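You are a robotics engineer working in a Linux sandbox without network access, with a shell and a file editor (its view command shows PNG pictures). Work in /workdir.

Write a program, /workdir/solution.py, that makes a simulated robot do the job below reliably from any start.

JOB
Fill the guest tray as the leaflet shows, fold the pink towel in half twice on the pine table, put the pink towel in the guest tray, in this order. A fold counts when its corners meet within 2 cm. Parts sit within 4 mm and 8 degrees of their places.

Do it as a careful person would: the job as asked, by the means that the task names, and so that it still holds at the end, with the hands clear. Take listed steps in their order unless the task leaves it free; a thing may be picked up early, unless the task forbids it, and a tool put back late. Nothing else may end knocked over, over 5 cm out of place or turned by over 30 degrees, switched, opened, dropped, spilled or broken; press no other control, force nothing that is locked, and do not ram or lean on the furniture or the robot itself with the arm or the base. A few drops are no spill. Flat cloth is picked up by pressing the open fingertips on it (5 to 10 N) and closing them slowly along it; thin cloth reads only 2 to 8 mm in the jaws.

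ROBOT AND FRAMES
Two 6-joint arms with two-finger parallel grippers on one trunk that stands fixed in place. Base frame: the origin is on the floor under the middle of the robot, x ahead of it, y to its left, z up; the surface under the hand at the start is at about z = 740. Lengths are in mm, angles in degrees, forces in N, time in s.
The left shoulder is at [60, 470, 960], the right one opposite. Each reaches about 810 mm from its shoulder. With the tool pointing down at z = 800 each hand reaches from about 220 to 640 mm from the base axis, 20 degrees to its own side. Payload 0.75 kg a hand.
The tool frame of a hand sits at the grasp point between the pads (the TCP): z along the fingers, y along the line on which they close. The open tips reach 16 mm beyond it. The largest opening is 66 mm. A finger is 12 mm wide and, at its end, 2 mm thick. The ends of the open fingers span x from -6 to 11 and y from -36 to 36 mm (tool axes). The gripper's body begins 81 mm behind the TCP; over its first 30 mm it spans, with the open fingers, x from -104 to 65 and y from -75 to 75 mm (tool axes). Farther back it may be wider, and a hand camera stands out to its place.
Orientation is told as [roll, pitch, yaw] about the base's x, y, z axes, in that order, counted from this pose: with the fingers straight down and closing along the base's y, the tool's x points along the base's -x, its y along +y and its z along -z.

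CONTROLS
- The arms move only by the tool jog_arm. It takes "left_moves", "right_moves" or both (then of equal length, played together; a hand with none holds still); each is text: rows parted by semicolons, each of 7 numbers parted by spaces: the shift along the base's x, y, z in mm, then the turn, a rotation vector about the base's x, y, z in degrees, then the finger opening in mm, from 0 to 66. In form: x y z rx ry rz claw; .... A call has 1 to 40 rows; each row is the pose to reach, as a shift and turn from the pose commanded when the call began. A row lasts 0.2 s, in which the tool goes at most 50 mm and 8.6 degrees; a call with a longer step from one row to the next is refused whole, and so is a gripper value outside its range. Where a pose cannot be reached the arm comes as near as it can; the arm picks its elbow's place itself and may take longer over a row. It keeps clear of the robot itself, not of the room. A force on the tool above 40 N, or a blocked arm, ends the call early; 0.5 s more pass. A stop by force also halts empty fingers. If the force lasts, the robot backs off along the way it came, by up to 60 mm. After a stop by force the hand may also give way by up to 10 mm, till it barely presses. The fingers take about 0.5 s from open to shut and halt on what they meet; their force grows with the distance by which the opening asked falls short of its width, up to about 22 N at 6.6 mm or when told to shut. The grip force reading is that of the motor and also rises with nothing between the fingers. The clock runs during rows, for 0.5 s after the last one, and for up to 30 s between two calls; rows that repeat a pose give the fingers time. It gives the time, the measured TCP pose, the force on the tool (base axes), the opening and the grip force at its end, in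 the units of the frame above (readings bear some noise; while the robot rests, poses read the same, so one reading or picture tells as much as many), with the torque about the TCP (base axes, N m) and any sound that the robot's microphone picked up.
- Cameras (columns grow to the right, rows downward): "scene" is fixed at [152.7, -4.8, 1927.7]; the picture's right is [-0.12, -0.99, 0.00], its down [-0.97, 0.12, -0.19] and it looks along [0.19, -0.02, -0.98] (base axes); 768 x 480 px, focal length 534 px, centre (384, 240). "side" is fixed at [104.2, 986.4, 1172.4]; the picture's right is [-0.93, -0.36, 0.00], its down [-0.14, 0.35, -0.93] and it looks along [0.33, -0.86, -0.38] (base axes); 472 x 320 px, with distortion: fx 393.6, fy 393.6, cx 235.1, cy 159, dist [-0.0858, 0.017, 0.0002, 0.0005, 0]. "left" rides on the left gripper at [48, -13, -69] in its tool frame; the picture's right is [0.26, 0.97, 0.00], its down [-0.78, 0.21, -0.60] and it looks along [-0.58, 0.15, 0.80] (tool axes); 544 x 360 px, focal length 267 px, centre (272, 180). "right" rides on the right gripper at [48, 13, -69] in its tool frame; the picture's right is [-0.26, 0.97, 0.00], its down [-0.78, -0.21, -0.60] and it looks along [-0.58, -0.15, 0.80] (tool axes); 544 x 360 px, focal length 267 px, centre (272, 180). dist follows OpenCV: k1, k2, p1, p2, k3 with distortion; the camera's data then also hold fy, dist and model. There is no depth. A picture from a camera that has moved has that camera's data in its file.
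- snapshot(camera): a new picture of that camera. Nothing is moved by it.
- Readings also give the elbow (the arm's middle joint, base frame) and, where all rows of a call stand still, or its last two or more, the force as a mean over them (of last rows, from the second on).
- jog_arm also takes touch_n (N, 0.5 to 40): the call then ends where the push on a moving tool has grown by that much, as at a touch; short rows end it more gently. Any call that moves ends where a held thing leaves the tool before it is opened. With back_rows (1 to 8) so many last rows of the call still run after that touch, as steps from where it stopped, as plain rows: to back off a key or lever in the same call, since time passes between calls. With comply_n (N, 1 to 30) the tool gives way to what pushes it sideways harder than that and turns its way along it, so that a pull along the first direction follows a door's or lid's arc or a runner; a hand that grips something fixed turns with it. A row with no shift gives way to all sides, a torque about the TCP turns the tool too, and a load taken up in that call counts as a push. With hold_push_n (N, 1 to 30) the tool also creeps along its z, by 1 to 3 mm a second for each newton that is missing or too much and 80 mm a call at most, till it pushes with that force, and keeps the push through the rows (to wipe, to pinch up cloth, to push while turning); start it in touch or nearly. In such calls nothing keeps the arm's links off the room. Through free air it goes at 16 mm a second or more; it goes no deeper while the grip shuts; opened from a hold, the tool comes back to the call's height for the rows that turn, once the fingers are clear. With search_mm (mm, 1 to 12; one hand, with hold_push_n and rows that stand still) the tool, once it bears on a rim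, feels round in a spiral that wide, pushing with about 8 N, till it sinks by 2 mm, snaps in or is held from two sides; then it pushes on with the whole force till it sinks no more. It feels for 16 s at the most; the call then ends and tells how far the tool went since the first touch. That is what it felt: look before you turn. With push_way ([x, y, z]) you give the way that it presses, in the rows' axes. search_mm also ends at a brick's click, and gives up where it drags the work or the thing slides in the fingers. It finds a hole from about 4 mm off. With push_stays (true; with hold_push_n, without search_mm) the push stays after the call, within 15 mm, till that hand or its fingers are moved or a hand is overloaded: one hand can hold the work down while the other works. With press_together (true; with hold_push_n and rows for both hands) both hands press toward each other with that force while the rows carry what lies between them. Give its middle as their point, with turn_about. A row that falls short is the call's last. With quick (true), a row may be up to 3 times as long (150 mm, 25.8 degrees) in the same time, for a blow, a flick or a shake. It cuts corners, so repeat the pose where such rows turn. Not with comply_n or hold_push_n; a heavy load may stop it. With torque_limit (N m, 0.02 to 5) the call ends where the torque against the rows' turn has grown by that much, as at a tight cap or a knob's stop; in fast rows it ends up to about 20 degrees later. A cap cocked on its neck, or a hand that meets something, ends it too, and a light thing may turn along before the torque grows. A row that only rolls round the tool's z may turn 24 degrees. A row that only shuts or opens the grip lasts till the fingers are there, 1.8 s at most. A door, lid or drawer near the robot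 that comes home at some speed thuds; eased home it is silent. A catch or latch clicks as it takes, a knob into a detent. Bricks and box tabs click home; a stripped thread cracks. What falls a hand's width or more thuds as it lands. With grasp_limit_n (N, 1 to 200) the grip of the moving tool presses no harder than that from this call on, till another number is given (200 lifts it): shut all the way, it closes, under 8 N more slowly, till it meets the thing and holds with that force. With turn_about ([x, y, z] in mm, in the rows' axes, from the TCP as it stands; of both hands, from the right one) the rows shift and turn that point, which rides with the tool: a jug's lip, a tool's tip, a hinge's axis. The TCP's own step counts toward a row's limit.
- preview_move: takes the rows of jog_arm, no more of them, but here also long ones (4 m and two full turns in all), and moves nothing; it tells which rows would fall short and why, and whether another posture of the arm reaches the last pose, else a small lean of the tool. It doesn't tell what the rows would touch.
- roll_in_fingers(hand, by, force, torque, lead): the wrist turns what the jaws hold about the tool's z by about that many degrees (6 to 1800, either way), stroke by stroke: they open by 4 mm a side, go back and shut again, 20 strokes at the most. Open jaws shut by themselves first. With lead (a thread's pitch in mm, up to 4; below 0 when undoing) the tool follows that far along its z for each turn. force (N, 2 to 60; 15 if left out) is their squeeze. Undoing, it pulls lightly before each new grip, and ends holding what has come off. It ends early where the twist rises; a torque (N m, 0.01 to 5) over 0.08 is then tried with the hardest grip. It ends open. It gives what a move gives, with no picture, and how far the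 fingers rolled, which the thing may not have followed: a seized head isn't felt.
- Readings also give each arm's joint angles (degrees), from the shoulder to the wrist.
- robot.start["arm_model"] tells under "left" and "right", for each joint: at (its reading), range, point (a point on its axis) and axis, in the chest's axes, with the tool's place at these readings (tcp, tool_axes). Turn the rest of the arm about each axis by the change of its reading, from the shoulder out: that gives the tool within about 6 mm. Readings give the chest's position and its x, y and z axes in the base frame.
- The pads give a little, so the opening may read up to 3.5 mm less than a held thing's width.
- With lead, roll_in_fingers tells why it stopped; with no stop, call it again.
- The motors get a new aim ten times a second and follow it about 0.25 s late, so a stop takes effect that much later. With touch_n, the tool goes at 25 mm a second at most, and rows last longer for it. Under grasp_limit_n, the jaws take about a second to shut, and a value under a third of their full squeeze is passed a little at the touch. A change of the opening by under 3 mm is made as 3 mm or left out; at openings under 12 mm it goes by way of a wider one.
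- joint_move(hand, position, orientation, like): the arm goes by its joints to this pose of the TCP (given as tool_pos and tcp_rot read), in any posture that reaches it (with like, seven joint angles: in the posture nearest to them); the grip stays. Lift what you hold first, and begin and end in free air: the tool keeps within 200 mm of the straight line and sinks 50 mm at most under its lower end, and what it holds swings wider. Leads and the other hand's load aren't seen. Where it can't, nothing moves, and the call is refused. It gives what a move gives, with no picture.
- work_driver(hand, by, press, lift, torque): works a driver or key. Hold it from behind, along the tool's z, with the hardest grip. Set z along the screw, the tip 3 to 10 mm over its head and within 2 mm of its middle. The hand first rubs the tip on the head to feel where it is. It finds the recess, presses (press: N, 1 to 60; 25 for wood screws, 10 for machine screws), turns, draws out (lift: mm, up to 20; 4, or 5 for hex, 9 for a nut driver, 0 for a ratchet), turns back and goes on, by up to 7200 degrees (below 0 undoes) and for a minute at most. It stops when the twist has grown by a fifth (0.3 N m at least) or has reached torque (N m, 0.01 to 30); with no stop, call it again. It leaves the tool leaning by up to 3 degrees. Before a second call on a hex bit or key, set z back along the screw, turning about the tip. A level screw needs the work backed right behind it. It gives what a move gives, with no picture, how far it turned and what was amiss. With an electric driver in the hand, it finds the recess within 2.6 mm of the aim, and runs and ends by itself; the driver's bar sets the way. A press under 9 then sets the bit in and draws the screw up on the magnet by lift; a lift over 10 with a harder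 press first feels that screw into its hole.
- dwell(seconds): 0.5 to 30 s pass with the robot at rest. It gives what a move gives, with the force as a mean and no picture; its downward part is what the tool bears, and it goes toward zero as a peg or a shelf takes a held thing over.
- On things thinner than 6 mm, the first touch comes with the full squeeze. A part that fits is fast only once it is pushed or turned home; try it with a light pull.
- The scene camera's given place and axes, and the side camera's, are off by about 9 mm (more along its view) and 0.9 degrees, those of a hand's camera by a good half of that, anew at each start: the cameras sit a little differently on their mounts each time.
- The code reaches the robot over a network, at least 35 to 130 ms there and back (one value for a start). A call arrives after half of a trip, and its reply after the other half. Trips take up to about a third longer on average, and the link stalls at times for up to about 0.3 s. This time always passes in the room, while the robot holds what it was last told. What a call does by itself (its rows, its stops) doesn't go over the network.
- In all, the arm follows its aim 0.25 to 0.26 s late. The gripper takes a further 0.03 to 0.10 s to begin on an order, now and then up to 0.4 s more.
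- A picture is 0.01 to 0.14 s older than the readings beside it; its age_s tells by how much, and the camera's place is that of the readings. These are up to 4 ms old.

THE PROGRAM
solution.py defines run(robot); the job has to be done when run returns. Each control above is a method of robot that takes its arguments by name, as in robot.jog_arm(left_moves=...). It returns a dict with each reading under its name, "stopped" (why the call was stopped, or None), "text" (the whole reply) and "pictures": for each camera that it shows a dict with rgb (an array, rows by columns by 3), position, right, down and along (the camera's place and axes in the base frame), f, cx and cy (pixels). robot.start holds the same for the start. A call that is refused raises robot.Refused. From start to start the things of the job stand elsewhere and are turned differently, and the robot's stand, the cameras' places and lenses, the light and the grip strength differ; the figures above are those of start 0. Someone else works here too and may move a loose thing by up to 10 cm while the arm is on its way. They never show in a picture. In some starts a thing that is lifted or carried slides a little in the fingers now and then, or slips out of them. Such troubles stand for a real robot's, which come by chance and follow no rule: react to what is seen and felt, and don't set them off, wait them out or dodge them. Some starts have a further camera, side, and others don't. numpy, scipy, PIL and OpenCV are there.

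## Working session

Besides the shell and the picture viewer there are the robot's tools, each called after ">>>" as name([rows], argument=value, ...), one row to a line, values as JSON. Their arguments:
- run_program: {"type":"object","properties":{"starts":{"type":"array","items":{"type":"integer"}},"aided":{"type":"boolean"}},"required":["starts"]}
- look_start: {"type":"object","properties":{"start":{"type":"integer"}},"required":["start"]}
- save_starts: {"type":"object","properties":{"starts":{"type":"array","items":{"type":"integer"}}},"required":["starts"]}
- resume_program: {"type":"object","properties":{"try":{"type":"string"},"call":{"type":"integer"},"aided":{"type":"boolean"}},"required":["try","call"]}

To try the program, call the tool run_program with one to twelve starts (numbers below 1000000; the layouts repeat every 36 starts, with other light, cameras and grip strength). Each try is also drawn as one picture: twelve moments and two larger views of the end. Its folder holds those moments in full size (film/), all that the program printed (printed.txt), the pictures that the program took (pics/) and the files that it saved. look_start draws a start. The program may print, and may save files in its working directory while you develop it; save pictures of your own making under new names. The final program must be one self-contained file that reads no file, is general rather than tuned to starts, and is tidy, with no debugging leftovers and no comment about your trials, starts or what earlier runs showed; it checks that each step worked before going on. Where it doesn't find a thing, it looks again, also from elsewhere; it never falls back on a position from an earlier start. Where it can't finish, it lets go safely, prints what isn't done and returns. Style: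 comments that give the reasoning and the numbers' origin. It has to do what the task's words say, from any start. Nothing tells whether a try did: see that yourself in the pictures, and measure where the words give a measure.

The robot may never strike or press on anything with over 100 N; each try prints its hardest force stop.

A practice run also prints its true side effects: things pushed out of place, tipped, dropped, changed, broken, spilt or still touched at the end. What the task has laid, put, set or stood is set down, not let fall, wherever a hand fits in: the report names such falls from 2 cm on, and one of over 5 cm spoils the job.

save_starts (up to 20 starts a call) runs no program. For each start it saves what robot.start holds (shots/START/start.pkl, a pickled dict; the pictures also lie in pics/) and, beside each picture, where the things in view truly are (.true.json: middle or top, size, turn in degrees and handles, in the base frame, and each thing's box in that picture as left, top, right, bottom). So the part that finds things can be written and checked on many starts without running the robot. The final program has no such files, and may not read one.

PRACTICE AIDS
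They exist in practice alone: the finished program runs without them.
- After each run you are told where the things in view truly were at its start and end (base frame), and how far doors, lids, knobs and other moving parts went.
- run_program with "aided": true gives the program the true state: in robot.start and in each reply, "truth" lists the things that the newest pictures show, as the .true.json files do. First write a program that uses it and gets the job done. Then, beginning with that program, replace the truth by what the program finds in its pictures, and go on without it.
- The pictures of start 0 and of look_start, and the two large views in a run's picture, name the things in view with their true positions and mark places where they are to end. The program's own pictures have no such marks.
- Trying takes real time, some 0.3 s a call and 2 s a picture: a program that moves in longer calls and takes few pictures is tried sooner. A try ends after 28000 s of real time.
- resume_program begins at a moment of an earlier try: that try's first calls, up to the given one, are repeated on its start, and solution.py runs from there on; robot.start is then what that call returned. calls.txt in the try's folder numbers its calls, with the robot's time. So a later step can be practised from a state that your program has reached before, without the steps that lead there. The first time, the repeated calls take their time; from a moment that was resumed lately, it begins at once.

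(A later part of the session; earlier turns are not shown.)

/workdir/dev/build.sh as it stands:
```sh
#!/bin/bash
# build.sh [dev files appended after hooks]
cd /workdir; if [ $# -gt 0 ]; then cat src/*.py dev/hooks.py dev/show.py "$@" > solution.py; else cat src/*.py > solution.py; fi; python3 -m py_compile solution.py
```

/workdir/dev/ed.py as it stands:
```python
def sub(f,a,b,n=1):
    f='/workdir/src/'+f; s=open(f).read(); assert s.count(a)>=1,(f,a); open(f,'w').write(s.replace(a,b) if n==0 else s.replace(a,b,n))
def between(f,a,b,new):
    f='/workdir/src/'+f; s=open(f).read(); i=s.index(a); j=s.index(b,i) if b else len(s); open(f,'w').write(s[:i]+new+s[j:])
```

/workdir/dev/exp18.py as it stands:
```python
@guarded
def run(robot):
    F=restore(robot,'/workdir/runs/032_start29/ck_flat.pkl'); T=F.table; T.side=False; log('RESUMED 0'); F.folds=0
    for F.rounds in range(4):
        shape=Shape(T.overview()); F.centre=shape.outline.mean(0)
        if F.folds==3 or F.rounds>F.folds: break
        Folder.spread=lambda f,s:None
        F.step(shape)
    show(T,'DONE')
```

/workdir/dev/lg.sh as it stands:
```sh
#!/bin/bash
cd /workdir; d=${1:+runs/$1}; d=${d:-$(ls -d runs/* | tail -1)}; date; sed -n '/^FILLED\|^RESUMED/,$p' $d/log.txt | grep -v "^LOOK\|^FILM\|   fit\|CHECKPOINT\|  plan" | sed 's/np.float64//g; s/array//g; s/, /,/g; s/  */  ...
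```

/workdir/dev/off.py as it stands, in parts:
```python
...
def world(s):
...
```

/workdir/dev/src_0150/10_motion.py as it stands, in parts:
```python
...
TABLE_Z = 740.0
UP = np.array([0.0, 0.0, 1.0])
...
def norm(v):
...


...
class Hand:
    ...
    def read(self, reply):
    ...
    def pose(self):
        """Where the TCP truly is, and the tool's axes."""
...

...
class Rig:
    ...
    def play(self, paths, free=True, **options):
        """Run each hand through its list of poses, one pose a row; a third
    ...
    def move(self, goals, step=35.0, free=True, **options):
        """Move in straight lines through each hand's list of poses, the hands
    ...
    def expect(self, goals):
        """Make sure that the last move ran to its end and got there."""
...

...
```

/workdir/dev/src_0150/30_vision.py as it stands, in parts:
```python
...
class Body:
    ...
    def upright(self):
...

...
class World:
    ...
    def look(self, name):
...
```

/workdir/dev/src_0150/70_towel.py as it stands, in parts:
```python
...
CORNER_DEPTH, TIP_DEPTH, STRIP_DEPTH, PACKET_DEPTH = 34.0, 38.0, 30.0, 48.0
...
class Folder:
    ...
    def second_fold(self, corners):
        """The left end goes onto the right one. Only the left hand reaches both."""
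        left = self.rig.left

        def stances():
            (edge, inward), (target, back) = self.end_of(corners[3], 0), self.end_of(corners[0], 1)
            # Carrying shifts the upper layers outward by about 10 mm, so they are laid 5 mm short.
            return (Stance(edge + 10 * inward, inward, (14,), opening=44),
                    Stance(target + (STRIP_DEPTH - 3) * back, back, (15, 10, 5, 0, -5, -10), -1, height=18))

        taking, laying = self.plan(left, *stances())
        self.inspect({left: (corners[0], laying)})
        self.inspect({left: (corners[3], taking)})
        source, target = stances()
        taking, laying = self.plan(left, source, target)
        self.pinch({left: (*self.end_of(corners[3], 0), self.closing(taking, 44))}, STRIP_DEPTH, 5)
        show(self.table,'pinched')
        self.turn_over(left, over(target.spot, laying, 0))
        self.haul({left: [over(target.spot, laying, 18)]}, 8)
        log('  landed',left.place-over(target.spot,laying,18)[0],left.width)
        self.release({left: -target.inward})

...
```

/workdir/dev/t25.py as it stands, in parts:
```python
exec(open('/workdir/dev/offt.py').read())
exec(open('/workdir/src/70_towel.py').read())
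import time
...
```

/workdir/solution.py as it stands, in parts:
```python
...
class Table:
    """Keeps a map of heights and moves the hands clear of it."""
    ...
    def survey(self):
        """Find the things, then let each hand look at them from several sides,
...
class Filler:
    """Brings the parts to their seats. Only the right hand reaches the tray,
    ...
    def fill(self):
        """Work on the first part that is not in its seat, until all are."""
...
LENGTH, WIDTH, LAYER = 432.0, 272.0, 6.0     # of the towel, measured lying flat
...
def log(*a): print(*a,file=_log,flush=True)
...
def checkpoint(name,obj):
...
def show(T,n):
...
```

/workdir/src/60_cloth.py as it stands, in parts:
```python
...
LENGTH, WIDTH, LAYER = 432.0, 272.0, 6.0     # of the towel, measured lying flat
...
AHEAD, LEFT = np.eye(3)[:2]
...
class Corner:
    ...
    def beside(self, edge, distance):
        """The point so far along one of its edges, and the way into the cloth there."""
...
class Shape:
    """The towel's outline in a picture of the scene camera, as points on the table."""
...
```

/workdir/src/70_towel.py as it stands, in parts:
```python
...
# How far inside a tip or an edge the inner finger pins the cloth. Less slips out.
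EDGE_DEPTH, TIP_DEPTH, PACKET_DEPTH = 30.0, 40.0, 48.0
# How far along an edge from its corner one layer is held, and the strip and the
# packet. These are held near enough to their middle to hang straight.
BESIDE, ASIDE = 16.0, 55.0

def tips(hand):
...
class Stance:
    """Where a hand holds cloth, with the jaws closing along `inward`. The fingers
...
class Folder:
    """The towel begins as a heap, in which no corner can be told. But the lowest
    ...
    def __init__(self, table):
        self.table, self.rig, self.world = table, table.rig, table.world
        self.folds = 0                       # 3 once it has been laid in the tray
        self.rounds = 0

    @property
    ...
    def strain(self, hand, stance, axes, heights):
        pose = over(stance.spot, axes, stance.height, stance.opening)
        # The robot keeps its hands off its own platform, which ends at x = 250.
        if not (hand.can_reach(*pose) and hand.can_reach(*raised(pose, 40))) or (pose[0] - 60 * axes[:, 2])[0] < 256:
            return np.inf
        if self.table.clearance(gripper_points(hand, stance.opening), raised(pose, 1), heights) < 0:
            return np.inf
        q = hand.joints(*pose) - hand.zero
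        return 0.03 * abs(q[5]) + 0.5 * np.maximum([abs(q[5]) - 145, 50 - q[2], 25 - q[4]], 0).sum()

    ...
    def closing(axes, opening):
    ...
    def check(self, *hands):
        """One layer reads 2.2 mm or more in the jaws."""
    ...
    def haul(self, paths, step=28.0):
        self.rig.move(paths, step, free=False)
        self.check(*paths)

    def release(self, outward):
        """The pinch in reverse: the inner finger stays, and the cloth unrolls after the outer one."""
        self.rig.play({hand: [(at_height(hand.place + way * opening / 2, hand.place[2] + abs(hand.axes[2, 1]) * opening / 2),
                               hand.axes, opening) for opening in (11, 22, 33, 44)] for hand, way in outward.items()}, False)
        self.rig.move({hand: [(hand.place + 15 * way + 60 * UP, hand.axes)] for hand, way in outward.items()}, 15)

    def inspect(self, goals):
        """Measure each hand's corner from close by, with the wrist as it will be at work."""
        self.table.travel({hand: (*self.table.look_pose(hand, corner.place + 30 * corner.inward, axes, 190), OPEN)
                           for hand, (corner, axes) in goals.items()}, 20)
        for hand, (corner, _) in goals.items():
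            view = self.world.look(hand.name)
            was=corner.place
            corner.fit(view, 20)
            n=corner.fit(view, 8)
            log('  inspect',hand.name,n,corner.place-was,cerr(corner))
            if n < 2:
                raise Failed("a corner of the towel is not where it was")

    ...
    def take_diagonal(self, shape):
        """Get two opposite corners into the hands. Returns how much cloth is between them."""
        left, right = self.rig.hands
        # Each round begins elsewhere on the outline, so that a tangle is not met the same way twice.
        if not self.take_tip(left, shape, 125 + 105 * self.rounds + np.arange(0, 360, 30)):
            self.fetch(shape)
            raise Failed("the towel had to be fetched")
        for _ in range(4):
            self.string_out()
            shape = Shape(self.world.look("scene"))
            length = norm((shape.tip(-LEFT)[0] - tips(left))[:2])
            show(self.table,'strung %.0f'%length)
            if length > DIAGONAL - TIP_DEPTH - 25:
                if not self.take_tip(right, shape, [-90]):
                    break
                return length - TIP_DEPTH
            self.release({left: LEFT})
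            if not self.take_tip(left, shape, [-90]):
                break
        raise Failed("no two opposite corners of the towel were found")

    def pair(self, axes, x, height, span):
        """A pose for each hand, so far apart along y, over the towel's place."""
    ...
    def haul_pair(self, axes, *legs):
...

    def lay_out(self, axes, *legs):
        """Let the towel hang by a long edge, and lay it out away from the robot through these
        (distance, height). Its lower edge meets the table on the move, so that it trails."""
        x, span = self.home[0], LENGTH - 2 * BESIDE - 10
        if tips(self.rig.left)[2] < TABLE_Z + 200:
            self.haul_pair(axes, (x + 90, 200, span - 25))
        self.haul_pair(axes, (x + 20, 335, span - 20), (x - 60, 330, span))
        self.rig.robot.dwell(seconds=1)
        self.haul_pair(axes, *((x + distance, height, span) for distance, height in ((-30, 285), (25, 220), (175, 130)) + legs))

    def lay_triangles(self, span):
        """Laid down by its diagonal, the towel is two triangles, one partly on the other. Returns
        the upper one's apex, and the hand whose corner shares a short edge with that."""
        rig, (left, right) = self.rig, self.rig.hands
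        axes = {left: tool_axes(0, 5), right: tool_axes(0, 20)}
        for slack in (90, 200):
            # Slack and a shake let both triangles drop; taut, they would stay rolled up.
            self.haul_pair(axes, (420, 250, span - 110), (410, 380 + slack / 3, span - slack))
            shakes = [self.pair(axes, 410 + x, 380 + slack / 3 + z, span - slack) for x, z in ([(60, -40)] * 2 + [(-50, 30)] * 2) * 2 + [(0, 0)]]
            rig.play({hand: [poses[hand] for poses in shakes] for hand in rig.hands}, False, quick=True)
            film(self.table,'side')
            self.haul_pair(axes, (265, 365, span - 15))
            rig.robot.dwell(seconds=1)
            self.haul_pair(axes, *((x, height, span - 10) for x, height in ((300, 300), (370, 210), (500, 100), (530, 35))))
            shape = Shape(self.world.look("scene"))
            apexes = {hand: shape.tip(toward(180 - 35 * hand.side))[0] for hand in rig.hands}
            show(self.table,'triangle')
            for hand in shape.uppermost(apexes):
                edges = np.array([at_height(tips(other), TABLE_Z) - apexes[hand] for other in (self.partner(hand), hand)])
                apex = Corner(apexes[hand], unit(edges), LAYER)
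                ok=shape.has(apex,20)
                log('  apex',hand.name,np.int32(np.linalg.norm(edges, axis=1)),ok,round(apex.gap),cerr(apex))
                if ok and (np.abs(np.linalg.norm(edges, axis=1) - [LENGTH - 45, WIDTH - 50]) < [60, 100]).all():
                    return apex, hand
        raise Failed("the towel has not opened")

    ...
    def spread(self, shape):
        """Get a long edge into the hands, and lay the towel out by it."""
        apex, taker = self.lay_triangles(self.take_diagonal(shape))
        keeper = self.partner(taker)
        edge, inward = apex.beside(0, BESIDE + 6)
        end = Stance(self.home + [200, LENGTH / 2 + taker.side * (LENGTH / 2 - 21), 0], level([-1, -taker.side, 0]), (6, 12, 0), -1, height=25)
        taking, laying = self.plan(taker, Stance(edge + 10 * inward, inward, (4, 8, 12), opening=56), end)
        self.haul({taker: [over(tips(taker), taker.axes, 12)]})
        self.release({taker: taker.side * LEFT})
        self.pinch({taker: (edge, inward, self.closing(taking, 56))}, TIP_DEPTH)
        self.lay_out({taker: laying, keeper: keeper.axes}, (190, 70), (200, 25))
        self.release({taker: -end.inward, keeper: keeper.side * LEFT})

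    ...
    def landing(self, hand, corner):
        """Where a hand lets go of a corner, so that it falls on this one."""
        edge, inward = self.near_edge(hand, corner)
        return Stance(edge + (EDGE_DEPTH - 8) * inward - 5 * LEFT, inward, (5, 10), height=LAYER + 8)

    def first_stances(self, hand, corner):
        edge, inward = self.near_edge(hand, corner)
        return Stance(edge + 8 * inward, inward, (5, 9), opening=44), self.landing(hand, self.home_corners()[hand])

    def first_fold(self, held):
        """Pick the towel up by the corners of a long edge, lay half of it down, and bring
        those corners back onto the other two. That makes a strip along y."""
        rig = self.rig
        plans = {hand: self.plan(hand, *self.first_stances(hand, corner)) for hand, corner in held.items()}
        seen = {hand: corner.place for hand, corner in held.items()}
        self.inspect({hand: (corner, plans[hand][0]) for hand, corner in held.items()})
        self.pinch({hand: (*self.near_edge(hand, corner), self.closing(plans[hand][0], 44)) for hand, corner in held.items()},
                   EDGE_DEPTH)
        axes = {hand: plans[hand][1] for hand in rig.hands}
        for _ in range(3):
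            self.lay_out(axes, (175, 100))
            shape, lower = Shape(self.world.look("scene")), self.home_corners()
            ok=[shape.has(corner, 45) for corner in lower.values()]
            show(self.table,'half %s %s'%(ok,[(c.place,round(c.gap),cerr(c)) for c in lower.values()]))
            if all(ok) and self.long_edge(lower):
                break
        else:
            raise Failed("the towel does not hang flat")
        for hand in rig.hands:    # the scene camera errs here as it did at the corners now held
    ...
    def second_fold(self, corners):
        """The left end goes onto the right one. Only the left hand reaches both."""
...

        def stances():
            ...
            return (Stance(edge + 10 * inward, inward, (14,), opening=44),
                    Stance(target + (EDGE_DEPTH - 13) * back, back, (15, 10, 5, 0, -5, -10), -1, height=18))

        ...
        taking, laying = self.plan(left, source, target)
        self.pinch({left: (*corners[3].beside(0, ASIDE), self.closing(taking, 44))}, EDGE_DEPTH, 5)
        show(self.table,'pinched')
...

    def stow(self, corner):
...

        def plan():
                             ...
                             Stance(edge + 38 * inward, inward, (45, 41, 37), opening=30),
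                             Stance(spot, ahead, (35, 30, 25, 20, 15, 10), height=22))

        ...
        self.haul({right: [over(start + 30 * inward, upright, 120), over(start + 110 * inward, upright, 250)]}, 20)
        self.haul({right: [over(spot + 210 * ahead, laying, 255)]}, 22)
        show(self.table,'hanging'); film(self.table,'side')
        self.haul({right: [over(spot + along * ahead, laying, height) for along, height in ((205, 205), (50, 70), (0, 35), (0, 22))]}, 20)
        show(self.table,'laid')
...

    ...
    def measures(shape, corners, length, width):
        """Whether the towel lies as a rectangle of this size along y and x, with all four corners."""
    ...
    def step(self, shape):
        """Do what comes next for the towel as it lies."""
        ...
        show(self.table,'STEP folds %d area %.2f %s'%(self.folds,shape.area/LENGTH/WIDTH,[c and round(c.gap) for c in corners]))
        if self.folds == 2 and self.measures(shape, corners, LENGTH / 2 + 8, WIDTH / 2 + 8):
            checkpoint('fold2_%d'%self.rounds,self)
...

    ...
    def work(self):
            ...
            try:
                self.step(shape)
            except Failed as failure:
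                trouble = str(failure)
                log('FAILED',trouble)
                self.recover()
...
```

```bash
cd /workdir; cat > /tmp/e.py <<'E'
exec(open('/workdir/dev/ed.py').read())
f='70_towel.py'
between(f,"    def lay_out(self","    def lay_triangles(",'''    def lay_out(self, axes, span, *legs):
        """Let the towel hang between the hands, just clear of the table, then sweep it away from the
        robot and go on through these (x, height). At 325 mm/s the lower edge trails; slowly, it tucks under."""
        if tips(self.rig.left)[2] < TABLE_Z + 200:
            self.haul_pair(axes, (410, 200, span - 20))
        self.haul_pair(axes, (340, 335, span - 15), (260, 330, span), (255, 290, span))
        self.rig.robot.dwell(seconds=1)
        self.swing_pair(axes, *((x, height, span) for x, height in ((320, 245), (385, 200), (440, 165), (475, 142), (495, 130))))
        self.haul_pair(axes, *((x, height, span) for x, height in legs))

''')
sub(f,"    def lay_out(self",'''    def swing_pair(self, axes, *rows):
        poses = [self.pair(axes, *row) for row in rows]
        self.rig.play({hand: [pose[hand] for pose in poses] for hand in self.rig.hands}, False, quick=True)
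        self.check(*self.rig.hands)

    def lay_out(self''')
between(f,"            shakes = [self.pair(","            shape = Shape(self.world.look(\"scene\"))\n            apexes",
'''            self.swing_pair(axes, *((410 + x, 380 + slack / 3 + z, span - slack) for x, z in ([(60, -40)] * 2 + [(-50, 30)] * 2) * 2 + [(0, 0)]))
            self.lay_out(axes, span - 10, (515, 80), (530, 35))
''')
sub(f,"self.lay_out({taker: laying, keeper: keeper.axes}, (190, 70), (200, 25))","self.lay_out({taker: laying, keeper: keeper.axes}, LENGTH - 60, (510, 70), (520, 25))")
sub(f,"self.lay_out(axes, (175, 100))","self.lay_out(axes, span, (495, 100))")
sub(f,"        axes = {hand: plans[hand][1] for hand in rig.hands}\n","        axes, span = {hand: plans[hand][1] for hand in rig.hands}, norm(tips(rig.left) - tips(rig.right)) - 10\n")
sub(f,"BESIDE, ASIDE = 16.0, 55.0","BESIDE, ASIDE = 20.0, 55.0")
sub(f,"EDGE_DEPTH, TIP_DEPTH, PACKET_DEPTH = 30.0, 40.0, 48.0","STRIP_DEPTH, EDGE_DEPTH, TIP_DEPTH, PACKET_DEPTH = 30.0, 38.0, 40.0, 48.0")
sub(f,"edge + (EDGE_DEPTH - 8) * inward - 5 * LEFT, inward, (5, 10), height=LAYER + 8)","edge + 23 * inward - 4 * LEFT, inward, (-15, -10), height=16)")
sub(f,"(5, 9), opening=44), self.landing","(5, 9), opening=48), self.landing")
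sub(f,"Stance(edge + 8 * inward, inward, (5, 9)","Stance(edge + 14 * inward, inward, (5, 9)")
sub(f,"self.closing(plans[hand][0], 44)","self.closing(plans[hand][0], 48)")
sub(f,"(EDGE_DEPTH - 13) * back","17 * back")
sub(f,"self.closing(taking, 44))}, EDGE_DEPTH, 5)","self.closing(taking, 44))}, STRIP_DEPTH, 5)")
sub(f,"self.rig.move({hand: [(hand.place + 15 * way + 60 * UP, hand.axes)] for hand, way in outward.items()}, 15)",
"""# On its way out, the inner finger brushes down a flap that has stayed upright.
        self.rig.move({hand: [(hand.place + 22 * way + 2 * UP, hand.axes), (hand.place + 30 * way + 60 * UP, hand.axes)]
                       for hand, way in outward.items()}, 15, free=False)""")
sub(f,"(35, 30, 25, 20, 15, 10), height=22","(25, 20, 15, 10, 5), height=22")
sub(f,"[abs(q[5]) - 145, 50 - q[2], 25 - q[4]]","[abs(q[5]) - 145, 50 - q[2], 25 - q[4], abs(q[3]) - 80]")
sub(f,"""        self.rig.move(paths, step, free=False)
        self.check(*paths)""","""        self.rig.move(paths, step, free=False)
        self.check(*paths)
        self.rig.expect({hand: path[-1] for hand, path in paths.items()})""")
sub(f,"edge, inward = apex.beside(0, BESIDE + 6)","edge, inward = apex.beside(0, BESIDE + 2)")
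E
python3 /tmp/e.py; dev/build.sh dev/exp18.py; sed -n '/def lay_triangles/,/def partner/p' src/70_towel.py
```

```text
    def lay_triangles(self, span):
        """Laid down by its diagonal, the towel is two triangles, one partly on the other. Returns
        the upper one's apex, and the hand whose corner shares a short edge with that."""
        rig, (left, right) = self.rig, self.rig.hands
        axes = {left: tool_axes(0, 5), right: tool_axes(0, 20)}
        for slack in (90, 200):
            # Slack and a shake let both triangles drop; taut, they would stay rolled up.
            self.haul_pair(axes, (420, 250, span - 110), (410, 380 + slack / 3, span - slack))
            self.swing_pair(axes, *((410 + x, 380 + slack / 3 + z, span - slack) for x, z in ([(60, -40)] * 2 + [(-50, 30)] * 2) * 2 + [(0, 0)]))
            self.lay_out(axes, span - 10, (515, 80), (530, 35))
            shape = Shape(self.world.look("scene"))
            apexes = {hand: shape.tip(toward(180 - 35 * hand.side))[0] for hand in rig.hands}
            show(self.table,'triangle')
            for hand in shape.uppermost(apexes):
                edges = np.array([at_height(tips(other), TABLE_Z) - apexes[hand] for other in (self.partner(hand), hand)])
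                apex = Corner(apexes[hand], unit(edges), LAYER)
                ok=shape.has(apex,20)
                log('  apex',hand.name,np.int32(np.linalg.norm(edges, axis=1)),ok,round(apex.gap),cerr(apex))
                if ok and (np.abs(np.linalg.norm(edges, axis=1) - [LENGTH - 45, WIDTH - 50]) < [60, 100]).all():
                    return apex, hand
        raise Failed("the towel has not opened")

    def partner(self, hand):
```

>>> resume_program(try="032_start29", call=434, aided=true)

```text
start 29: the program ran to its end; ended at 795 s after 59 calls; force stops 0; side effects: none; picture: runs/044_start29/film.png
truly, at the start (base frame, mm): soap dish middle [442.0, 399.0, 750.0], turned -50.0 degrees; guest soap middle [653.0, 260.0, 752.0], turned 67.0 degrees; tumbler middle [552.0, 171.0, 784.0], turned 143.0 degrees; guest lotion middle [301.0, 148.0, 780.0], turned 109.0 degrees; guest shampoo middle [532.0, 280.0, 780.0], turned 28.0 degrees; pink towel middle [470.0, 4.0, 760.0], its own corners [[352.0, 36.0, 743.0], [432.0, -59.0, 743.0], [567.0, -128.0, 744.0], [370.0, 14.0, 764.0]], 28% lying open; pine table top [615.0, -100.0, 740.0], turned -90.0 degrees; guest tray top [445.0, -338.0, 745.0], turned -90.0 degrees
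truly, at the end (base frame, mm): soap dish middle [367.0, -481.0, 755.0], turned 90.0 degrees; guest soap middle [365.0, -483.0, 761.0], turned 90.0 degrees; tumbler middle [536.0, -481.0, 789.0], turned 16.0 degrees; guest lotion middle [459.0, -460.0, 784.0], turned -36.0 degrees; guest shampoo middle [458.0, -503.0, 784.0], turned -71.0 degrees; pink towel middle [453.0, -327.0, 757.0], its own corners [[350.0, -277.0, 748.0], [348.0, -265.0, 752.0], [335.0, -269.0, 761.0], [350.0, -273.0, 768.0]], 27% lying open; pine table top [615.0, -100.0, 740.0], turned -90.0 degrees; guest tray top [445.0, -338.0, 745.0], turned -90.0 degrees; guest tray middle [445.0, -385.0, 752.0], turned -90.0 degrees
```

```bash
cd /workdir; dev/lg.sh | grep -v "inspect\|hover\|sides\|RESUMED"; grep "plan " $(ls -d runs/* | tail -1)/log.txt | tail -3; grep -A12 Traceback $(ls -d runs/* | tail -1)/log.txt
```

```text
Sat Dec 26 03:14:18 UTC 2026
STEP folds 0 area 1.04 [3,3,3,5] t685 open 1.00 [[569,1,743],[293,11,743],[324,445,743],[597,430,745]] [27.4,26.7]
 closed [(5.5,36,4),(6.8,38,2)]
half [np.True_,np.True_] [(([319.4, -5.9,740. ]),5,'err [[-3,-4,-4]]'),(([320.6,431.5,740. ]),4,'err [[-3,-1,-3]]')] t712 open 0.69 [[322,-2,744],[498,8,834],[324,433,743],[495,418,845]] [5.
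 landed [([-1.2,-1.4,0.3],5.4),([0.6,-0.5,-0.0],5.5)]
landed t716 open 0.50 pairs [18,-1,13] [21,-9,15] [5.5,5.4]
STEP folds 1 area 0.52 [5,3,1,8] t724 open 0.51 pairs [-8,2,2] [-8,-11,2] [43.6,44.5]
 closed [(8.4,26,4)]
pinched t741 open 0.50 pairs [-8,2,2] [-11,-8,7] [4.6,44.5]
 landed [-0.3 -2.1 4.1] 4.0
STEP folds 2 area 0.27 [4,3,3,6] t754 open 0.26 stack [324,-1,743] [[-11,0,5],[-9,-10,12],[1,6,20]] max 19 [43.9,44.5]
 closed [(11.4,42,10)]
scooped t768 open 0.25 stack [331,1,752] [[-11,-2,0],[-12,-8,21],[-4,16,36]] max 25 [43.9,10.0]
hanging t777 open 0.08 stack [566,-284,1004] [[-4,11,3],[29,-3,22],[21,4,29]] max 36 [43.9,9.3]
laid t782 open 0.23 stack [361,-276,766] [[-6,5,8],[27,-7,34],[21,-2,41]] max 35 [43.9,9.4]
DONE t795 open 0.27 stack [350,-277,748] [[-2,12,4],[-15,8,13],[0,4,20]] max 17 [43.9,27.8]
  plan left cost 12 [(14, [-1, 23, 129, 27, 31, -26]), (5, [56, 58, 52, -2, 72, 57])]
  plan right cost 20 [(20, [52, 48, 77, 19, 40, 38]), (45, [48, 48, 90, 80, 29, -22]), (15, [29, 21, 132, -30, 14, 147])]
  plan right cost 20 [(20, [52, 48, 76, 18, 40, 39]), (45, [48, 48, 90, 80, 29, -21]), (15, [29, 21, 132, -30, 14, 147])]
```

```bash
cd /workdir; cat > /tmp/e.py <<'E'
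exec(open('/workdir/dev/ed.py').read())
f='70_towel.py'
sub(f,"edge + 23 * inward - 4 * LEFT","edge + 28 * inward - 8 * LEFT")
sub(f,"17 * back","16 * back")
sub(f,"spot + 210 * ahead","spot + 205 * ahead")
sub(f,"((205, 205), (50, 70)","((200, 205), (50, 70)")
sub(f,"        self.rounds = 0\n","        self.rounds = self.mishaps = 0       # the latter counts failed rounds in a row\n")
sub(f,"            if n < 2:\n","            if n < (1 if self.mishaps else 2):\n")
sub(f,"        if self.folds == 2 and self.measures(","        if self.mishaps > 2:                 # as it lies, it is no use trying again\n            corners = [None] * 4\n        if self.folds == 2 and self.measures(")
sub(f,"                self.step(shape)\n","                self.step(shape)\n                self.mishaps = 0\n")
sub(f,"                trouble = str(failure)\n","                trouble, self.mishaps = str(failure), (self.mishaps + 1) % 4\n")
E
python3 /tmp/e.py
cat > dev/main.py <<'E'
LIMIT=1250
_step=Folder.step
def _lim(self,shape):
    if self.rig.time>LIMIT and self.folds==0 and shape.area<0.7*LENGTH*WIDTH: raise RuntimeError('time')
    _step(self,shape)
Folder.step=_lim
@guarded
def run(robot):
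    T=Table(robot); T.side='side' in robot.start['pictures']
    T.survey(); F=Filler(T); F.fill(); checkpoint('filled',T); log('FILLED',T.rig.time)
    Folder(T).work(); show(T,'DONE'); F.fill(); print('done',T.rig.time)
E
dev/build.sh dev/main.py; python3 -c "import ast;ast.parse(open('solution.py').read())"; cp -r src dev/src_0320
```

```text
(no output)
```

>>> run_program(starts=[0,2,5,7,10,13,17,20,23,26,31,34], aided=true)

```text
start 0: the program ran to its end; ended at 857 s after 534 calls; force stops 1, the hardest at 40 N; side effects: none; picture: runs/045_start0/film.png
truly, at the start (base frame, mm): soap dish middle [553.0, 412.0, 750.0], turned -57.0 degrees; guest soap middle [324.0, 491.0, 752.0], turned -140.0 degrees; tumbler middle [402.0, 358.0, 784.0], turned -111.0 degrees; guest lotion middle [524.0, 261.0, 780.0], turned 113.0 degrees; guest shampoo middle [289.0, 252.0, 780.0], turned 27.0 degrees; pink towel middle [425.0, 7.0, 761.0], its own corners [[326.0, -53.0, 743.0], [418.0, -70.0, 750.0], [562.0, -88.0, 743.0], [343.0, -20.0, 802.0]], 28% lying open; pine table top [565.0, -50.0, 740.0], turned -90.0 degrees; guest tray top [395.0, -288.0, 745.0], turned -90.0 degrees; guest tray middle [395.0, -335.0, 752.0], turned -90.0 degrees
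truly, at the end (base frame, mm): soap dish middle [318.0, -431.0, 755.0], turned 90.0 degrees; guest soap middle [317.0, -432.0, 761.0], turned 89.0 degrees; tumbler middle [485.0, -431.0, 789.0], turned 138.0 degrees; guest lotion middle [407.0, -409.0, 784.0], turned 74.0 degrees; guest shampoo middle [407.0, -451.0, 784.0], turned -47.0 degrees; pink towel middle [404.0, -276.0, 758.0], its own corners [[288.0, -226.0, 754.0], [295.0, -222.0, 770.0], [303.0, -221.0, 748.0], [310.0, -210.0, 753.0]], 26% lying open; pine table top [565.0, -50.0, 740.0], turned -90.0 degrees; guest tray top [395.0, -288.0, 745.0], turned -90.0 degrees; guest tray middle [395.0, -335.0, 752.0], turned -90.0 degrees
done 856.9

start 2: the program ran to its end; ended at 682 s after 466 calls; force stops 0; side effects: none; picture: runs/045_start2/film.png
truly, at the start (base frame, mm): soap dish middle [579.0, 332.0, 750.0], turned 101.0 degrees; guest soap middle [470.0, 318.0, 752.0], turned -23.0 degrees; tumbler middle [351.0, 276.0, 784.0], turned -65.0 degrees; guest lotion middle [641.0, 166.0, 780.0], turned -140.0 degrees; guest shampoo middle [705.0, 189.0, 780.0], turned -28.0 degrees; pink towel middle [450.0, 8.0, 763.0], its own corners [[340.0, -23.0, 743.0], [440.0, -69.0, 743.0], [593.0, -93.0, 743.0], [356.0, -8.0, 791.0]], 26% lying open; pine table top [565.0, -50.0, 740.0], turned -90.0 degrees; guest tray top [395.0, -288.0, 745.0], turned -90.0 degrees; guest tray middle [395.0, -335.0, 752.0], turned -90.0 degrees
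truly, at the end (base frame, mm): soap dish middle [315.0, -430.0, 755.0], turned -91.0 degrees; guest soap middle [315.0, -429.0, 761.0], turned 90.0 degrees; tumbler middle [484.0, -430.0, 789.0], turned -86.0 degrees; guest lotion middle [407.0, -407.0, 784.0], turned -168.0 degrees; guest shampoo middle [407.0, -450.0, 784.0], turned -115.0 degrees; pink towel middle [418.0, -278.0, 760.0], its own corners [[299.0, -220.0, 761.0], [287.0, -215.0, 750.0], [308.0, -218.0, 748.0], [489.0, -205.0, 748.0]], 27% lying open; pine table top [565.0, -50.0, 740.0], turned -90.0 degrees; guest tray top [395.0, -286.0, 745.0], turned -90.0 degrees; guest tray middle [395.0, -333.0, 752.0], turned -90.0 degrees
done 681.5

start 5: the program ran to its end; ended at 862 s after 519 calls; force stops 1, the hardest at 40 N; side effects: none; picture: runs/045_start5/film.png
truly, at the start (base frame, mm): soap dish middle [629.0, 181.0, 750.0], turned -174.0 degrees; guest soap middle [623.0, 337.0, 752.0], turned -73.0 degrees; tumbler middle [321.0, 230.0, 784.0], turned -91.0 degrees; guest lotion middle [479.0, 402.0, 780.0], turned 109.0 degrees; guest shampoo middle [409.0, 269.0, 780.0], turned -113.0 degrees; pink towel middle [485.0, 70.0, 759.0], its own corners [[375.0, 100.0, 743.0], [451.0, 11.0, 743.0], [609.0, -58.0, 743.0], [384.0, 71.0, 787.0]], 29% lying open; pine table top [615.0, 0.0, 740.0], turned -90.0 degrees; guest tray top [445.0, -238.0, 745.0], turned -90.0 degrees; guest tray middle [445.0, -285.0, 752.0], turned -90.0 degrees
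truly, at the end (base frame, mm): soap dish middle [367.0, -381.0, 755.0], turned -90.0 degrees; guest soap middle [367.0, -379.0, 761.0], turned 91.0 degrees; tumbler middle [534.0, -382.0, 789.0], turned -146.0 degrees; guest lotion middle [458.0, -360.0, 784.0], turned 92.0 degrees; guest shampoo middle [459.0, -402.0, 784.0], turned 172.0 degrees; pink towel middle [458.0, -225.0, 757.0], its own corners [[369.0, -162.0, 748.0], [366.0, -157.0, 754.0], [340.0, -165.0, 749.0], [343.0, -176.0, 769.0]], 27% lying open; pine table top [615.0, 0.0, 740.0], turned -90.0 degrees; guest tray top [445.0, -238.0, 745.0], turned -90.0 degrees
done 861.4

start 7: the program ran to its end; ended at 708 s after 496 calls; force stops 1, the hardest at 40 N; side effects: none; picture: runs/045_start7/film.png
truly, at the start (base frame, mm): soap dish middle [499.0, 442.0, 750.0], turned 77.0 degrees; guest soap middle [341.0, 387.0, 752.0], turned 7.0 degrees; tumbler middle [638.0, 513.0, 784.0], turned 89.0 degrees; guest lotion middle [339.0, 515.0, 780.0], turned -90.0 degrees; guest shampoo middle [276.0, 421.0, 780.0], turned 64.0 degrees; pink towel middle [404.0, 92.0, 759.0], its own corners [[292.0, 125.0, 743.0], [365.0, 35.0, 743.0], [524.0, -40.0, 743.0], [308.0, 100.0, 789.0]], 28% lying open; pine table top [565.0, 50.0, 740.0], turned -90.0 degrees; guest tray top [395.0, -188.0, 745.0], turned -90.0 degrees; guest tray middle [395.0, -235.0, 752.0], turned -90.0 degrees; leaflet middle [696.0, -243.0, 873.0], turned -90.0 degrees
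truly, at the end (base frame, mm): soap dish middle [317.0, -331.0, 755.0], turned -90.0 degrees; guest soap middle [318.0, -333.0, 761.0], turned -87.0 degrees; tumbler middle [485.0, -332.0, 789.0], turned 13.0 degrees; guest lotion middle [409.0, -309.0, 784.0], turned -161.0 degrees; guest shampoo middle [407.0, -352.0, 784.0], turned -36.0 degrees; pink towel middle [407.0, -174.0, 758.0], its own corners [[297.0, -119.0, 764.0], [289.0, -111.0, 749.0], [313.0, -116.0, 754.0], [314.0, -110.0, 748.0]], 27% lying open; pine table top [565.0, 50.0, 740.0], turned -90.0 degrees; guest tray top [395.0, -188.0, 745.0], turned -90.0 degrees
done 707.7

start 10: the program ran to its end; ended at 84 s after 54 calls; force stops 0; side effects: none; picture: runs/045_start10/film.png
truly, at the start (base frame, mm): soap dish middle [520.0, 258.0, 750.0], turned -17.0 degrees; guest soap middle [521.0, 474.0, 752.0], turned -128.0 degrees; tumbler middle [651.0, 465.0, 784.0], turned -172.0 degrees; guest lotion middle [362.0, 330.0, 780.0], turned 31.0 degrees; guest shampoo middle [613.0, 313.0, 780.0], turned -31.0 degrees; pink towel middle [408.0, 81.0, 761.0], its own corners [[297.0, 76.0, 743.0], [391.0, 5.0, 743.0], [535.0, -41.0, 745.0], [322.0, 79.0, 798.0]], 26% lying open; pine table top [565.0, 0.0, 740.0], turned -90.0 degrees; guest tray top [395.0, -238.0, 745.0], turned -90.0 degrees; guest tray middle [395.0, -285.0, 752.0], turned -90.0 degrees
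truly, at the end (base frame, mm): soap dish middle [367.0, 89.0, 782.0], turned -24.0 degrees; guest soap middle [521.0, 474.0, 752.0], turned -128.0 degrees; tumbler middle [651.0, 465.0, 784.0], turned -172.0 degrees; guest lotion middle [362.0, 330.0, 780.0], turned 31.0 degrees; guest shampoo middle [613.0, 313.0, 780.0], turned -31.0 degrees; pink towel middle [407.0, 81.0, 757.0], its own corners [[296.0, 74.0, 743.0], [391.0, 5.0, 743.0], [535.0, -41.0, 743.0], [317.0, 81.0, 784.0]], 27% lying open; pine table top [565.0, 0.0, 740.0], turned -90.0 degrees; guest tray top [395.0, -238.0, 745.0], turned -90.0 degrees
FAILED the soap dish is not in its place: no way was found to take it to the tray

start 13: the program ran to its end; ended at 1255 s after 726 calls; force stops 2, the hardest at 40 N; side effects: none; picture: runs/045_start13/film.png
truly, at the start (base frame, mm): soap dish middle [496.0, 295.0, 750.0], turned -6.0 degrees; guest soap middle [335.0, 220.0, 752.0], turned 118.0 degrees; tumbler middle [597.0, 95.0, 784.0], turned -128.0 degrees; guest lotion middle [583.0, 376.0, 780.0], turned -91.0 degrees; guest shampoo middle [587.0, 285.0, 780.0], turned -19.0 degrees; pink towel middle [518.0, 3.0, 760.0], its own corners [[410.0, -8.0, 743.0], [492.0, -64.0, 743.0], [647.0, -102.0, 743.0], [420.0, 3.0, 796.0]], 28% lying open; pine table top [615.0, -100.0, 740.0], turned -90.0 degrees; guest tray top [445.0, -338.0, 745.0], turned -90.0 degrees; guest tray middle [445.0, -385.0, 752.0], turned -90.0 degrees
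truly, at the end (base frame, mm): soap dish middle [432.0, -418.0, 755.0], turned -26.0 degrees; guest soap middle [428.0, -419.0, 761.0], turned -26.0 degrees; tumbler middle [655.0, -432.0, 767.0], turned -7.0 degrees; guest lotion middle [575.0, -513.0, 755.0], turned -172.0 degrees; guest shampoo middle [530.0, -489.0, 755.0], turned 175.0 degrees; pink towel middle [463.0, -324.0, 772.0], its own corners [[373.0, -260.0, 748.0], [535.0, -242.0, 755.0], [347.0, -260.0, 755.0], [332.0, -271.0, 748.0]], 27% lying open; pine table top [615.0, -100.0, 740.0], turned -90.0 degrees; guest tray top [337.0, -285.0, 745.0], turned -25.0 degrees
FAILED the soap dish is not in its place: no way was found to take it to the tray

start 17: the program ran to its end; ended at 853 s after 541 calls; force stops 2, the hardest at 40 N; side effects: none; picture: runs/045_start17/film.png
truly, at the start (base frame, mm): soap dish middle [345.0, 375.0, 750.0], turned -123.0 degrees; guest soap middle [619.0, 364.0, 752.0], turned 56.0 degrees; tumbler middle [459.0, 219.0, 784.0], turned 71.0 degrees; guest lotion middle [510.0, 147.0, 780.0], turned -8.0 degrees; guest shampoo middle [476.0, 393.0, 780.0], turned -126.0 degrees; pink towel middle [467.0, -37.0, 761.0], its own corners [[353.0, -37.0, 743.0], [431.0, -99.0, 743.0], [594.0, -144.0, 743.0], [367.0, -37.0, 792.0]], 28% lying open; pine table top [615.0, -100.0, 740.0], turned -90.0 degrees; guest tray top [445.0, -338.0, 745.0], turned -90.0 degrees; guest tray middle [445.0, -385.0, 752.0], turned -90.0 degrees
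truly, at the end (base frame, mm): soap dish middle [368.0, -481.0, 755.0], turned -90.0 degrees; guest soap middle [368.0, -483.0, 761.0], turned -90.0 degrees; tumbler middle [534.0, -481.0, 789.0], turned -15.0 degrees; guest lotion middle [455.0, -461.0, 784.0], turned -166.0 degrees; guest shampoo middle [458.0, -502.0, 784.0], turned 120.0 degrees; pink towel middle [470.0, -330.0, 760.0], its own corners [[351.0, -264.0, 748.0], [353.0, -264.0, 754.0], [505.0, -249.0, 752.0], [408.0, -317.0, 748.0]], 26% lying open; pine table top [615.0, -100.0, 740.0], turned -90.0 degrees; guest tray top [445.0, -338.0, 745.0], turned -90.0 degrees; guest tray middle [445.0, -385.0, 752.0], turned -90.0 degrees
done 852.5

start 20: the program ran to its end; ended at 896 s after 534 calls; force stops 0; side effects: none; picture: runs/045_start20/film.png
truly, at the start (base frame, mm): soap dish middle [540.0, 261.0, 750.0], turned -103.0 degrees; guest soap middle [346.0, 387.0, 752.0], turned -87.0 degrees; tumbler middle [612.0, 397.0, 784.0], turned 82.0 degrees; guest lotion middle [711.0, 291.0, 780.0], turned -129.0 degrees; guest shampoo middle [528.0, 412.0, 780.0], turned 126.0 degrees; pink towel middle [426.0, 56.0, 761.0], its own corners [[324.0, 9.0, 743.0], [413.0, -20.0, 752.0], [558.0, -41.0, 746.0], [343.0, 44.0, 798.0]], 27% lying open; pine table top [615.0, 0.0, 740.0], turned -90.0 degrees; guest tray top [445.0, -238.0, 745.0], turned -90.0 degrees; guest tray middle [445.0, -285.0, 752.0], turned -90.0 degrees
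truly, at the end (base frame, mm): soap dish middle [369.0, -382.0, 755.0], turned 90.0 degrees; guest soap middle [369.0, -382.0, 761.0], turned 91.0 degrees; tumbler middle [535.0, -381.0, 789.0], turned 13.0 degrees; guest lotion middle [458.0, -359.0, 784.0], turned -165.0 degrees; guest shampoo middle [458.0, -402.0, 784.0], turned 1.0 degrees; pink towel middle [465.0, -233.0, 761.0], its own corners [[347.0, -175.0, 763.0], [340.0, -164.0, 748.0], [372.0, -161.0, 749.0], [512.0, -148.0, 748.0]], 27% lying open; pine table top [615.0, 0.0, 740.0], turned -90.0 degrees; guest tray top [445.0, -238.0, 745.0], turned -90.0 degrees
done 895.7

start 23: the program ran to its end; ended at 667 s after 455 calls; force stops 0; side effects: none; picture: runs/045_start23/film.png
truly, at the start (base frame, mm): soap dish middle [579.0, 269.0, 750.0], turned -113.0 degrees; guest soap middle [311.0, 419.0, 752.0], turned 126.0 degrees; tumbler middle [539.0, 467.0, 784.0], turned -140.0 degrees; guest lotion middle [658.0, 394.0, 780.0], turned 90.0 degrees; guest shampoo middle [347.0, 227.0, 780.0], turned 53.0 degrees; pink towel middle [412.0, 131.0, 762.0], its own corners [[297.0, 119.0, 743.0], [399.0, 57.0, 743.0], [558.0, 42.0, 743.0], [327.0, 121.0, 800.0]], 26% lying open; pine table top [565.0, 0.0, 740.0], turned -90.0 degrees; guest tray top [395.0, -238.0, 745.0], turned -90.0 degrees; guest tray middle [395.0, -285.0, 752.0], turned -90.0 degrees; leaflet middle [723.0, -212.0, 873.0], turned -93.0 degrees
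truly, at the end (base frame, mm): soap dish middle [317.0, -380.0, 755.0], turned 90.0 degrees; guest soap middle [318.0, -380.0, 761.0], turned -90.0 degrees; tumbler middle [483.0, -382.0, 789.0], turned 95.0 degrees; guest lotion middle [406.0, -361.0, 784.0], turned 92.0 degrees; guest shampoo middle [409.0, -403.0, 784.0], turned -37.0 degrees; pink towel middle [404.0, -223.0, 757.0], its own corners [[295.0, -173.0, 776.0], [284.0, -172.0, 749.0], [311.0, -165.0, 753.0], [311.0, -164.0, 748.0]], 26% lying open; pine table top [565.0, 0.0, 740.0], turned -90.0 degrees; guest tray top [395.0, -238.0, 745.0], turned -90.0 degrees
done 666.9

start 26: the program ran to its end; ended at 817 s after 539 calls; force stops 0; side effects: none; picture: runs/045_start26/film.png
truly, at the start (base frame, mm): soap dish middle [492.0, 420.0, 750.0], turned 4.0 degrees; guest soap middle [326.0, 477.0, 752.0], turned -106.0 degrees; tumbler middle [354.0, 249.0, 784.0], turned -31.0 degrees; guest lotion middle [590.0, 188.0, 780.0], turned 84.0 degrees; guest shampoo middle [752.0, 296.0, 780.0], turned 69.0 degrees; pink towel middle [488.0, 41.0, 760.0], its own corners [[379.0, 34.0, 743.0], [463.0, -24.0, 743.0], [619.0, -79.0, 743.0], [392.0, 32.0, 794.0]], 28% lying open; pine table top [615.0, 0.0, 740.0], turned -90.0 degrees; guest tray top [445.0, -238.0, 745.0], turned -90.0 degrees; guest tray middle [445.0, -285.0, 752.0], turned -90.0 degrees
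truly, at the end (base frame, mm): soap dish middle [366.0, -380.0, 755.0], turned 90.0 degrees; guest soap middle [364.0, -379.0, 761.0], turned -90.0 degrees; tumbler middle [534.0, -381.0, 790.0], turned -98.0 degrees; guest lotion middle [458.0, -359.0, 784.0], turned 91.0 degrees; guest shampoo middle [459.0, -403.0, 784.0], turned 51.0 degrees; pink towel middle [435.0, -225.0, 758.0], its own corners [[328.0, -179.0, 763.0], [315.0, -167.0, 766.0], [326.0, -170.0, 748.0], [354.0, -157.0, 748.0]], 27% lying open; pine table top [615.0, 0.0, 740.0], turned -90.0 degrees; guest tray top [445.0, -238.0, 745.0], turned -90.0 degrees
done 816.9

start 31: the program ran to its end; ended at 1360 s after 726 calls; force stops 0; side effects: none; picture: runs/045_start31/film.png
truly, at the start (base frame, mm): soap dish middle [572.0, 203.0, 750.0], turned -84.0 degrees; guest soap middle [377.0, 369.0, 752.0], turned 89.0 degrees; tumbler middle [351.0, 255.0, 784.0], turned -21.0 degrees; guest lotion middle [462.0, 406.0, 780.0], turned -59.0 degrees; guest shampoo middle [553.0, 352.0, 780.0], turned -167.0 degrees; pink towel middle [417.0, 15.0, 762.0], its own corners [[317.0, -40.0, 743.0], [407.0, -64.0, 748.0], [557.0, -61.0, 745.0], [329.0, -11.0, 797.0]], 28% lying open; pine table top [565.0, -50.0, 740.0], turned -90.0 degrees; guest tray top [395.0, -288.0, 745.0], turned -90.0 degrees; guest tray middle [395.0, -335.0, 752.0], turned -90.0 degrees
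truly, at the end (base frame, mm): soap dish middle [316.0, -431.0, 755.0], turned 89.0 degrees; guest soap middle [316.0, -432.0, 761.0], turned 91.0 degrees; tumbler middle [484.0, -431.0, 789.0], turned -142.0 degrees; guest lotion middle [409.0, -410.0, 784.0], turned -82.0 degrees; guest shampoo middle [408.0, -453.0, 784.0], turned 107.0 degrees; pink towel middle [509.0, 208.0, 752.0], its own corners [[425.0, 137.0, 746.0], [534.0, 32.0, 743.0], [545.0, 421.0, 762.0], [368.0, 367.0, 745.0]], 43% lying open; pine table top [565.0, -50.0, 740.0], turned -90.0 degrees; guest tray top [395.0, -288.0, 745.0], turned -90.0 degrees; guest tray middle [395.0, -335.0, 752.0], turned -90.0 degrees
CRASH RuntimeError('time')

start 34: the program ran to its end; ended at 1139 s after 885 calls; force stops 0; side effects: none; picture: runs/045_start34/film.png
truly, at the start (base frame, mm): soap dish middle [502.0, 282.0, 750.0], turned 121.0 degrees; guest soap middle [426.0, 400.0, 752.0], turned -121.0 degrees; tumbler middle [701.0, 259.0, 784.0], turned 177.0 degrees; guest lotion middle [396.0, 236.0, 780.0], turned -126.0 degrees; guest shampoo middle [598.0, 225.0, 780.0], turned -76.0 degrees; pink towel middle [411.0, 22.0, 761.0], its own corners [[298.0, 12.0, 743.0], [412.0, -59.0, 743.0], [573.0, -57.0, 743.0], [319.0, -14.0, 801.0]], 28% lying open; pine table top [565.0, -50.0, 740.0], turned -90.0 degrees; guest tray top [395.0, -288.0, 745.0], turned -90.0 degrees; guest tray middle [395.0, -335.0, 752.0], turned -90.0 degrees
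truly, at the end (base frame, mm): soap dish middle [324.0, -432.0, 755.0], turned 91.0 degrees; guest soap middle [325.0, -432.0, 761.0], turned 91.0 degrees; tumbler middle [493.0, -430.0, 789.0], turned -147.0 degrees; guest lotion middle [414.0, -411.0, 784.0], turned -173.0 degrees; guest shampoo middle [414.0, -453.0, 784.0], turned -166.0 degrees; pink towel middle [411.0, -271.0, 758.0], its own corners [[321.0, -208.0, 753.0], [321.0, -205.0, 748.0], [299.0, -215.0, 762.0], [293.0, -205.0, 752.0]], 26% lying open; pine table top [565.0, -50.0, 740.0], turned -90.0 degrees; guest tray top [400.0, -289.0, 745.0], turned -89.0 degrees; guest tray middle [400.0, -336.0, 752.0], turned -89.0 degrees
done 1138.2
```

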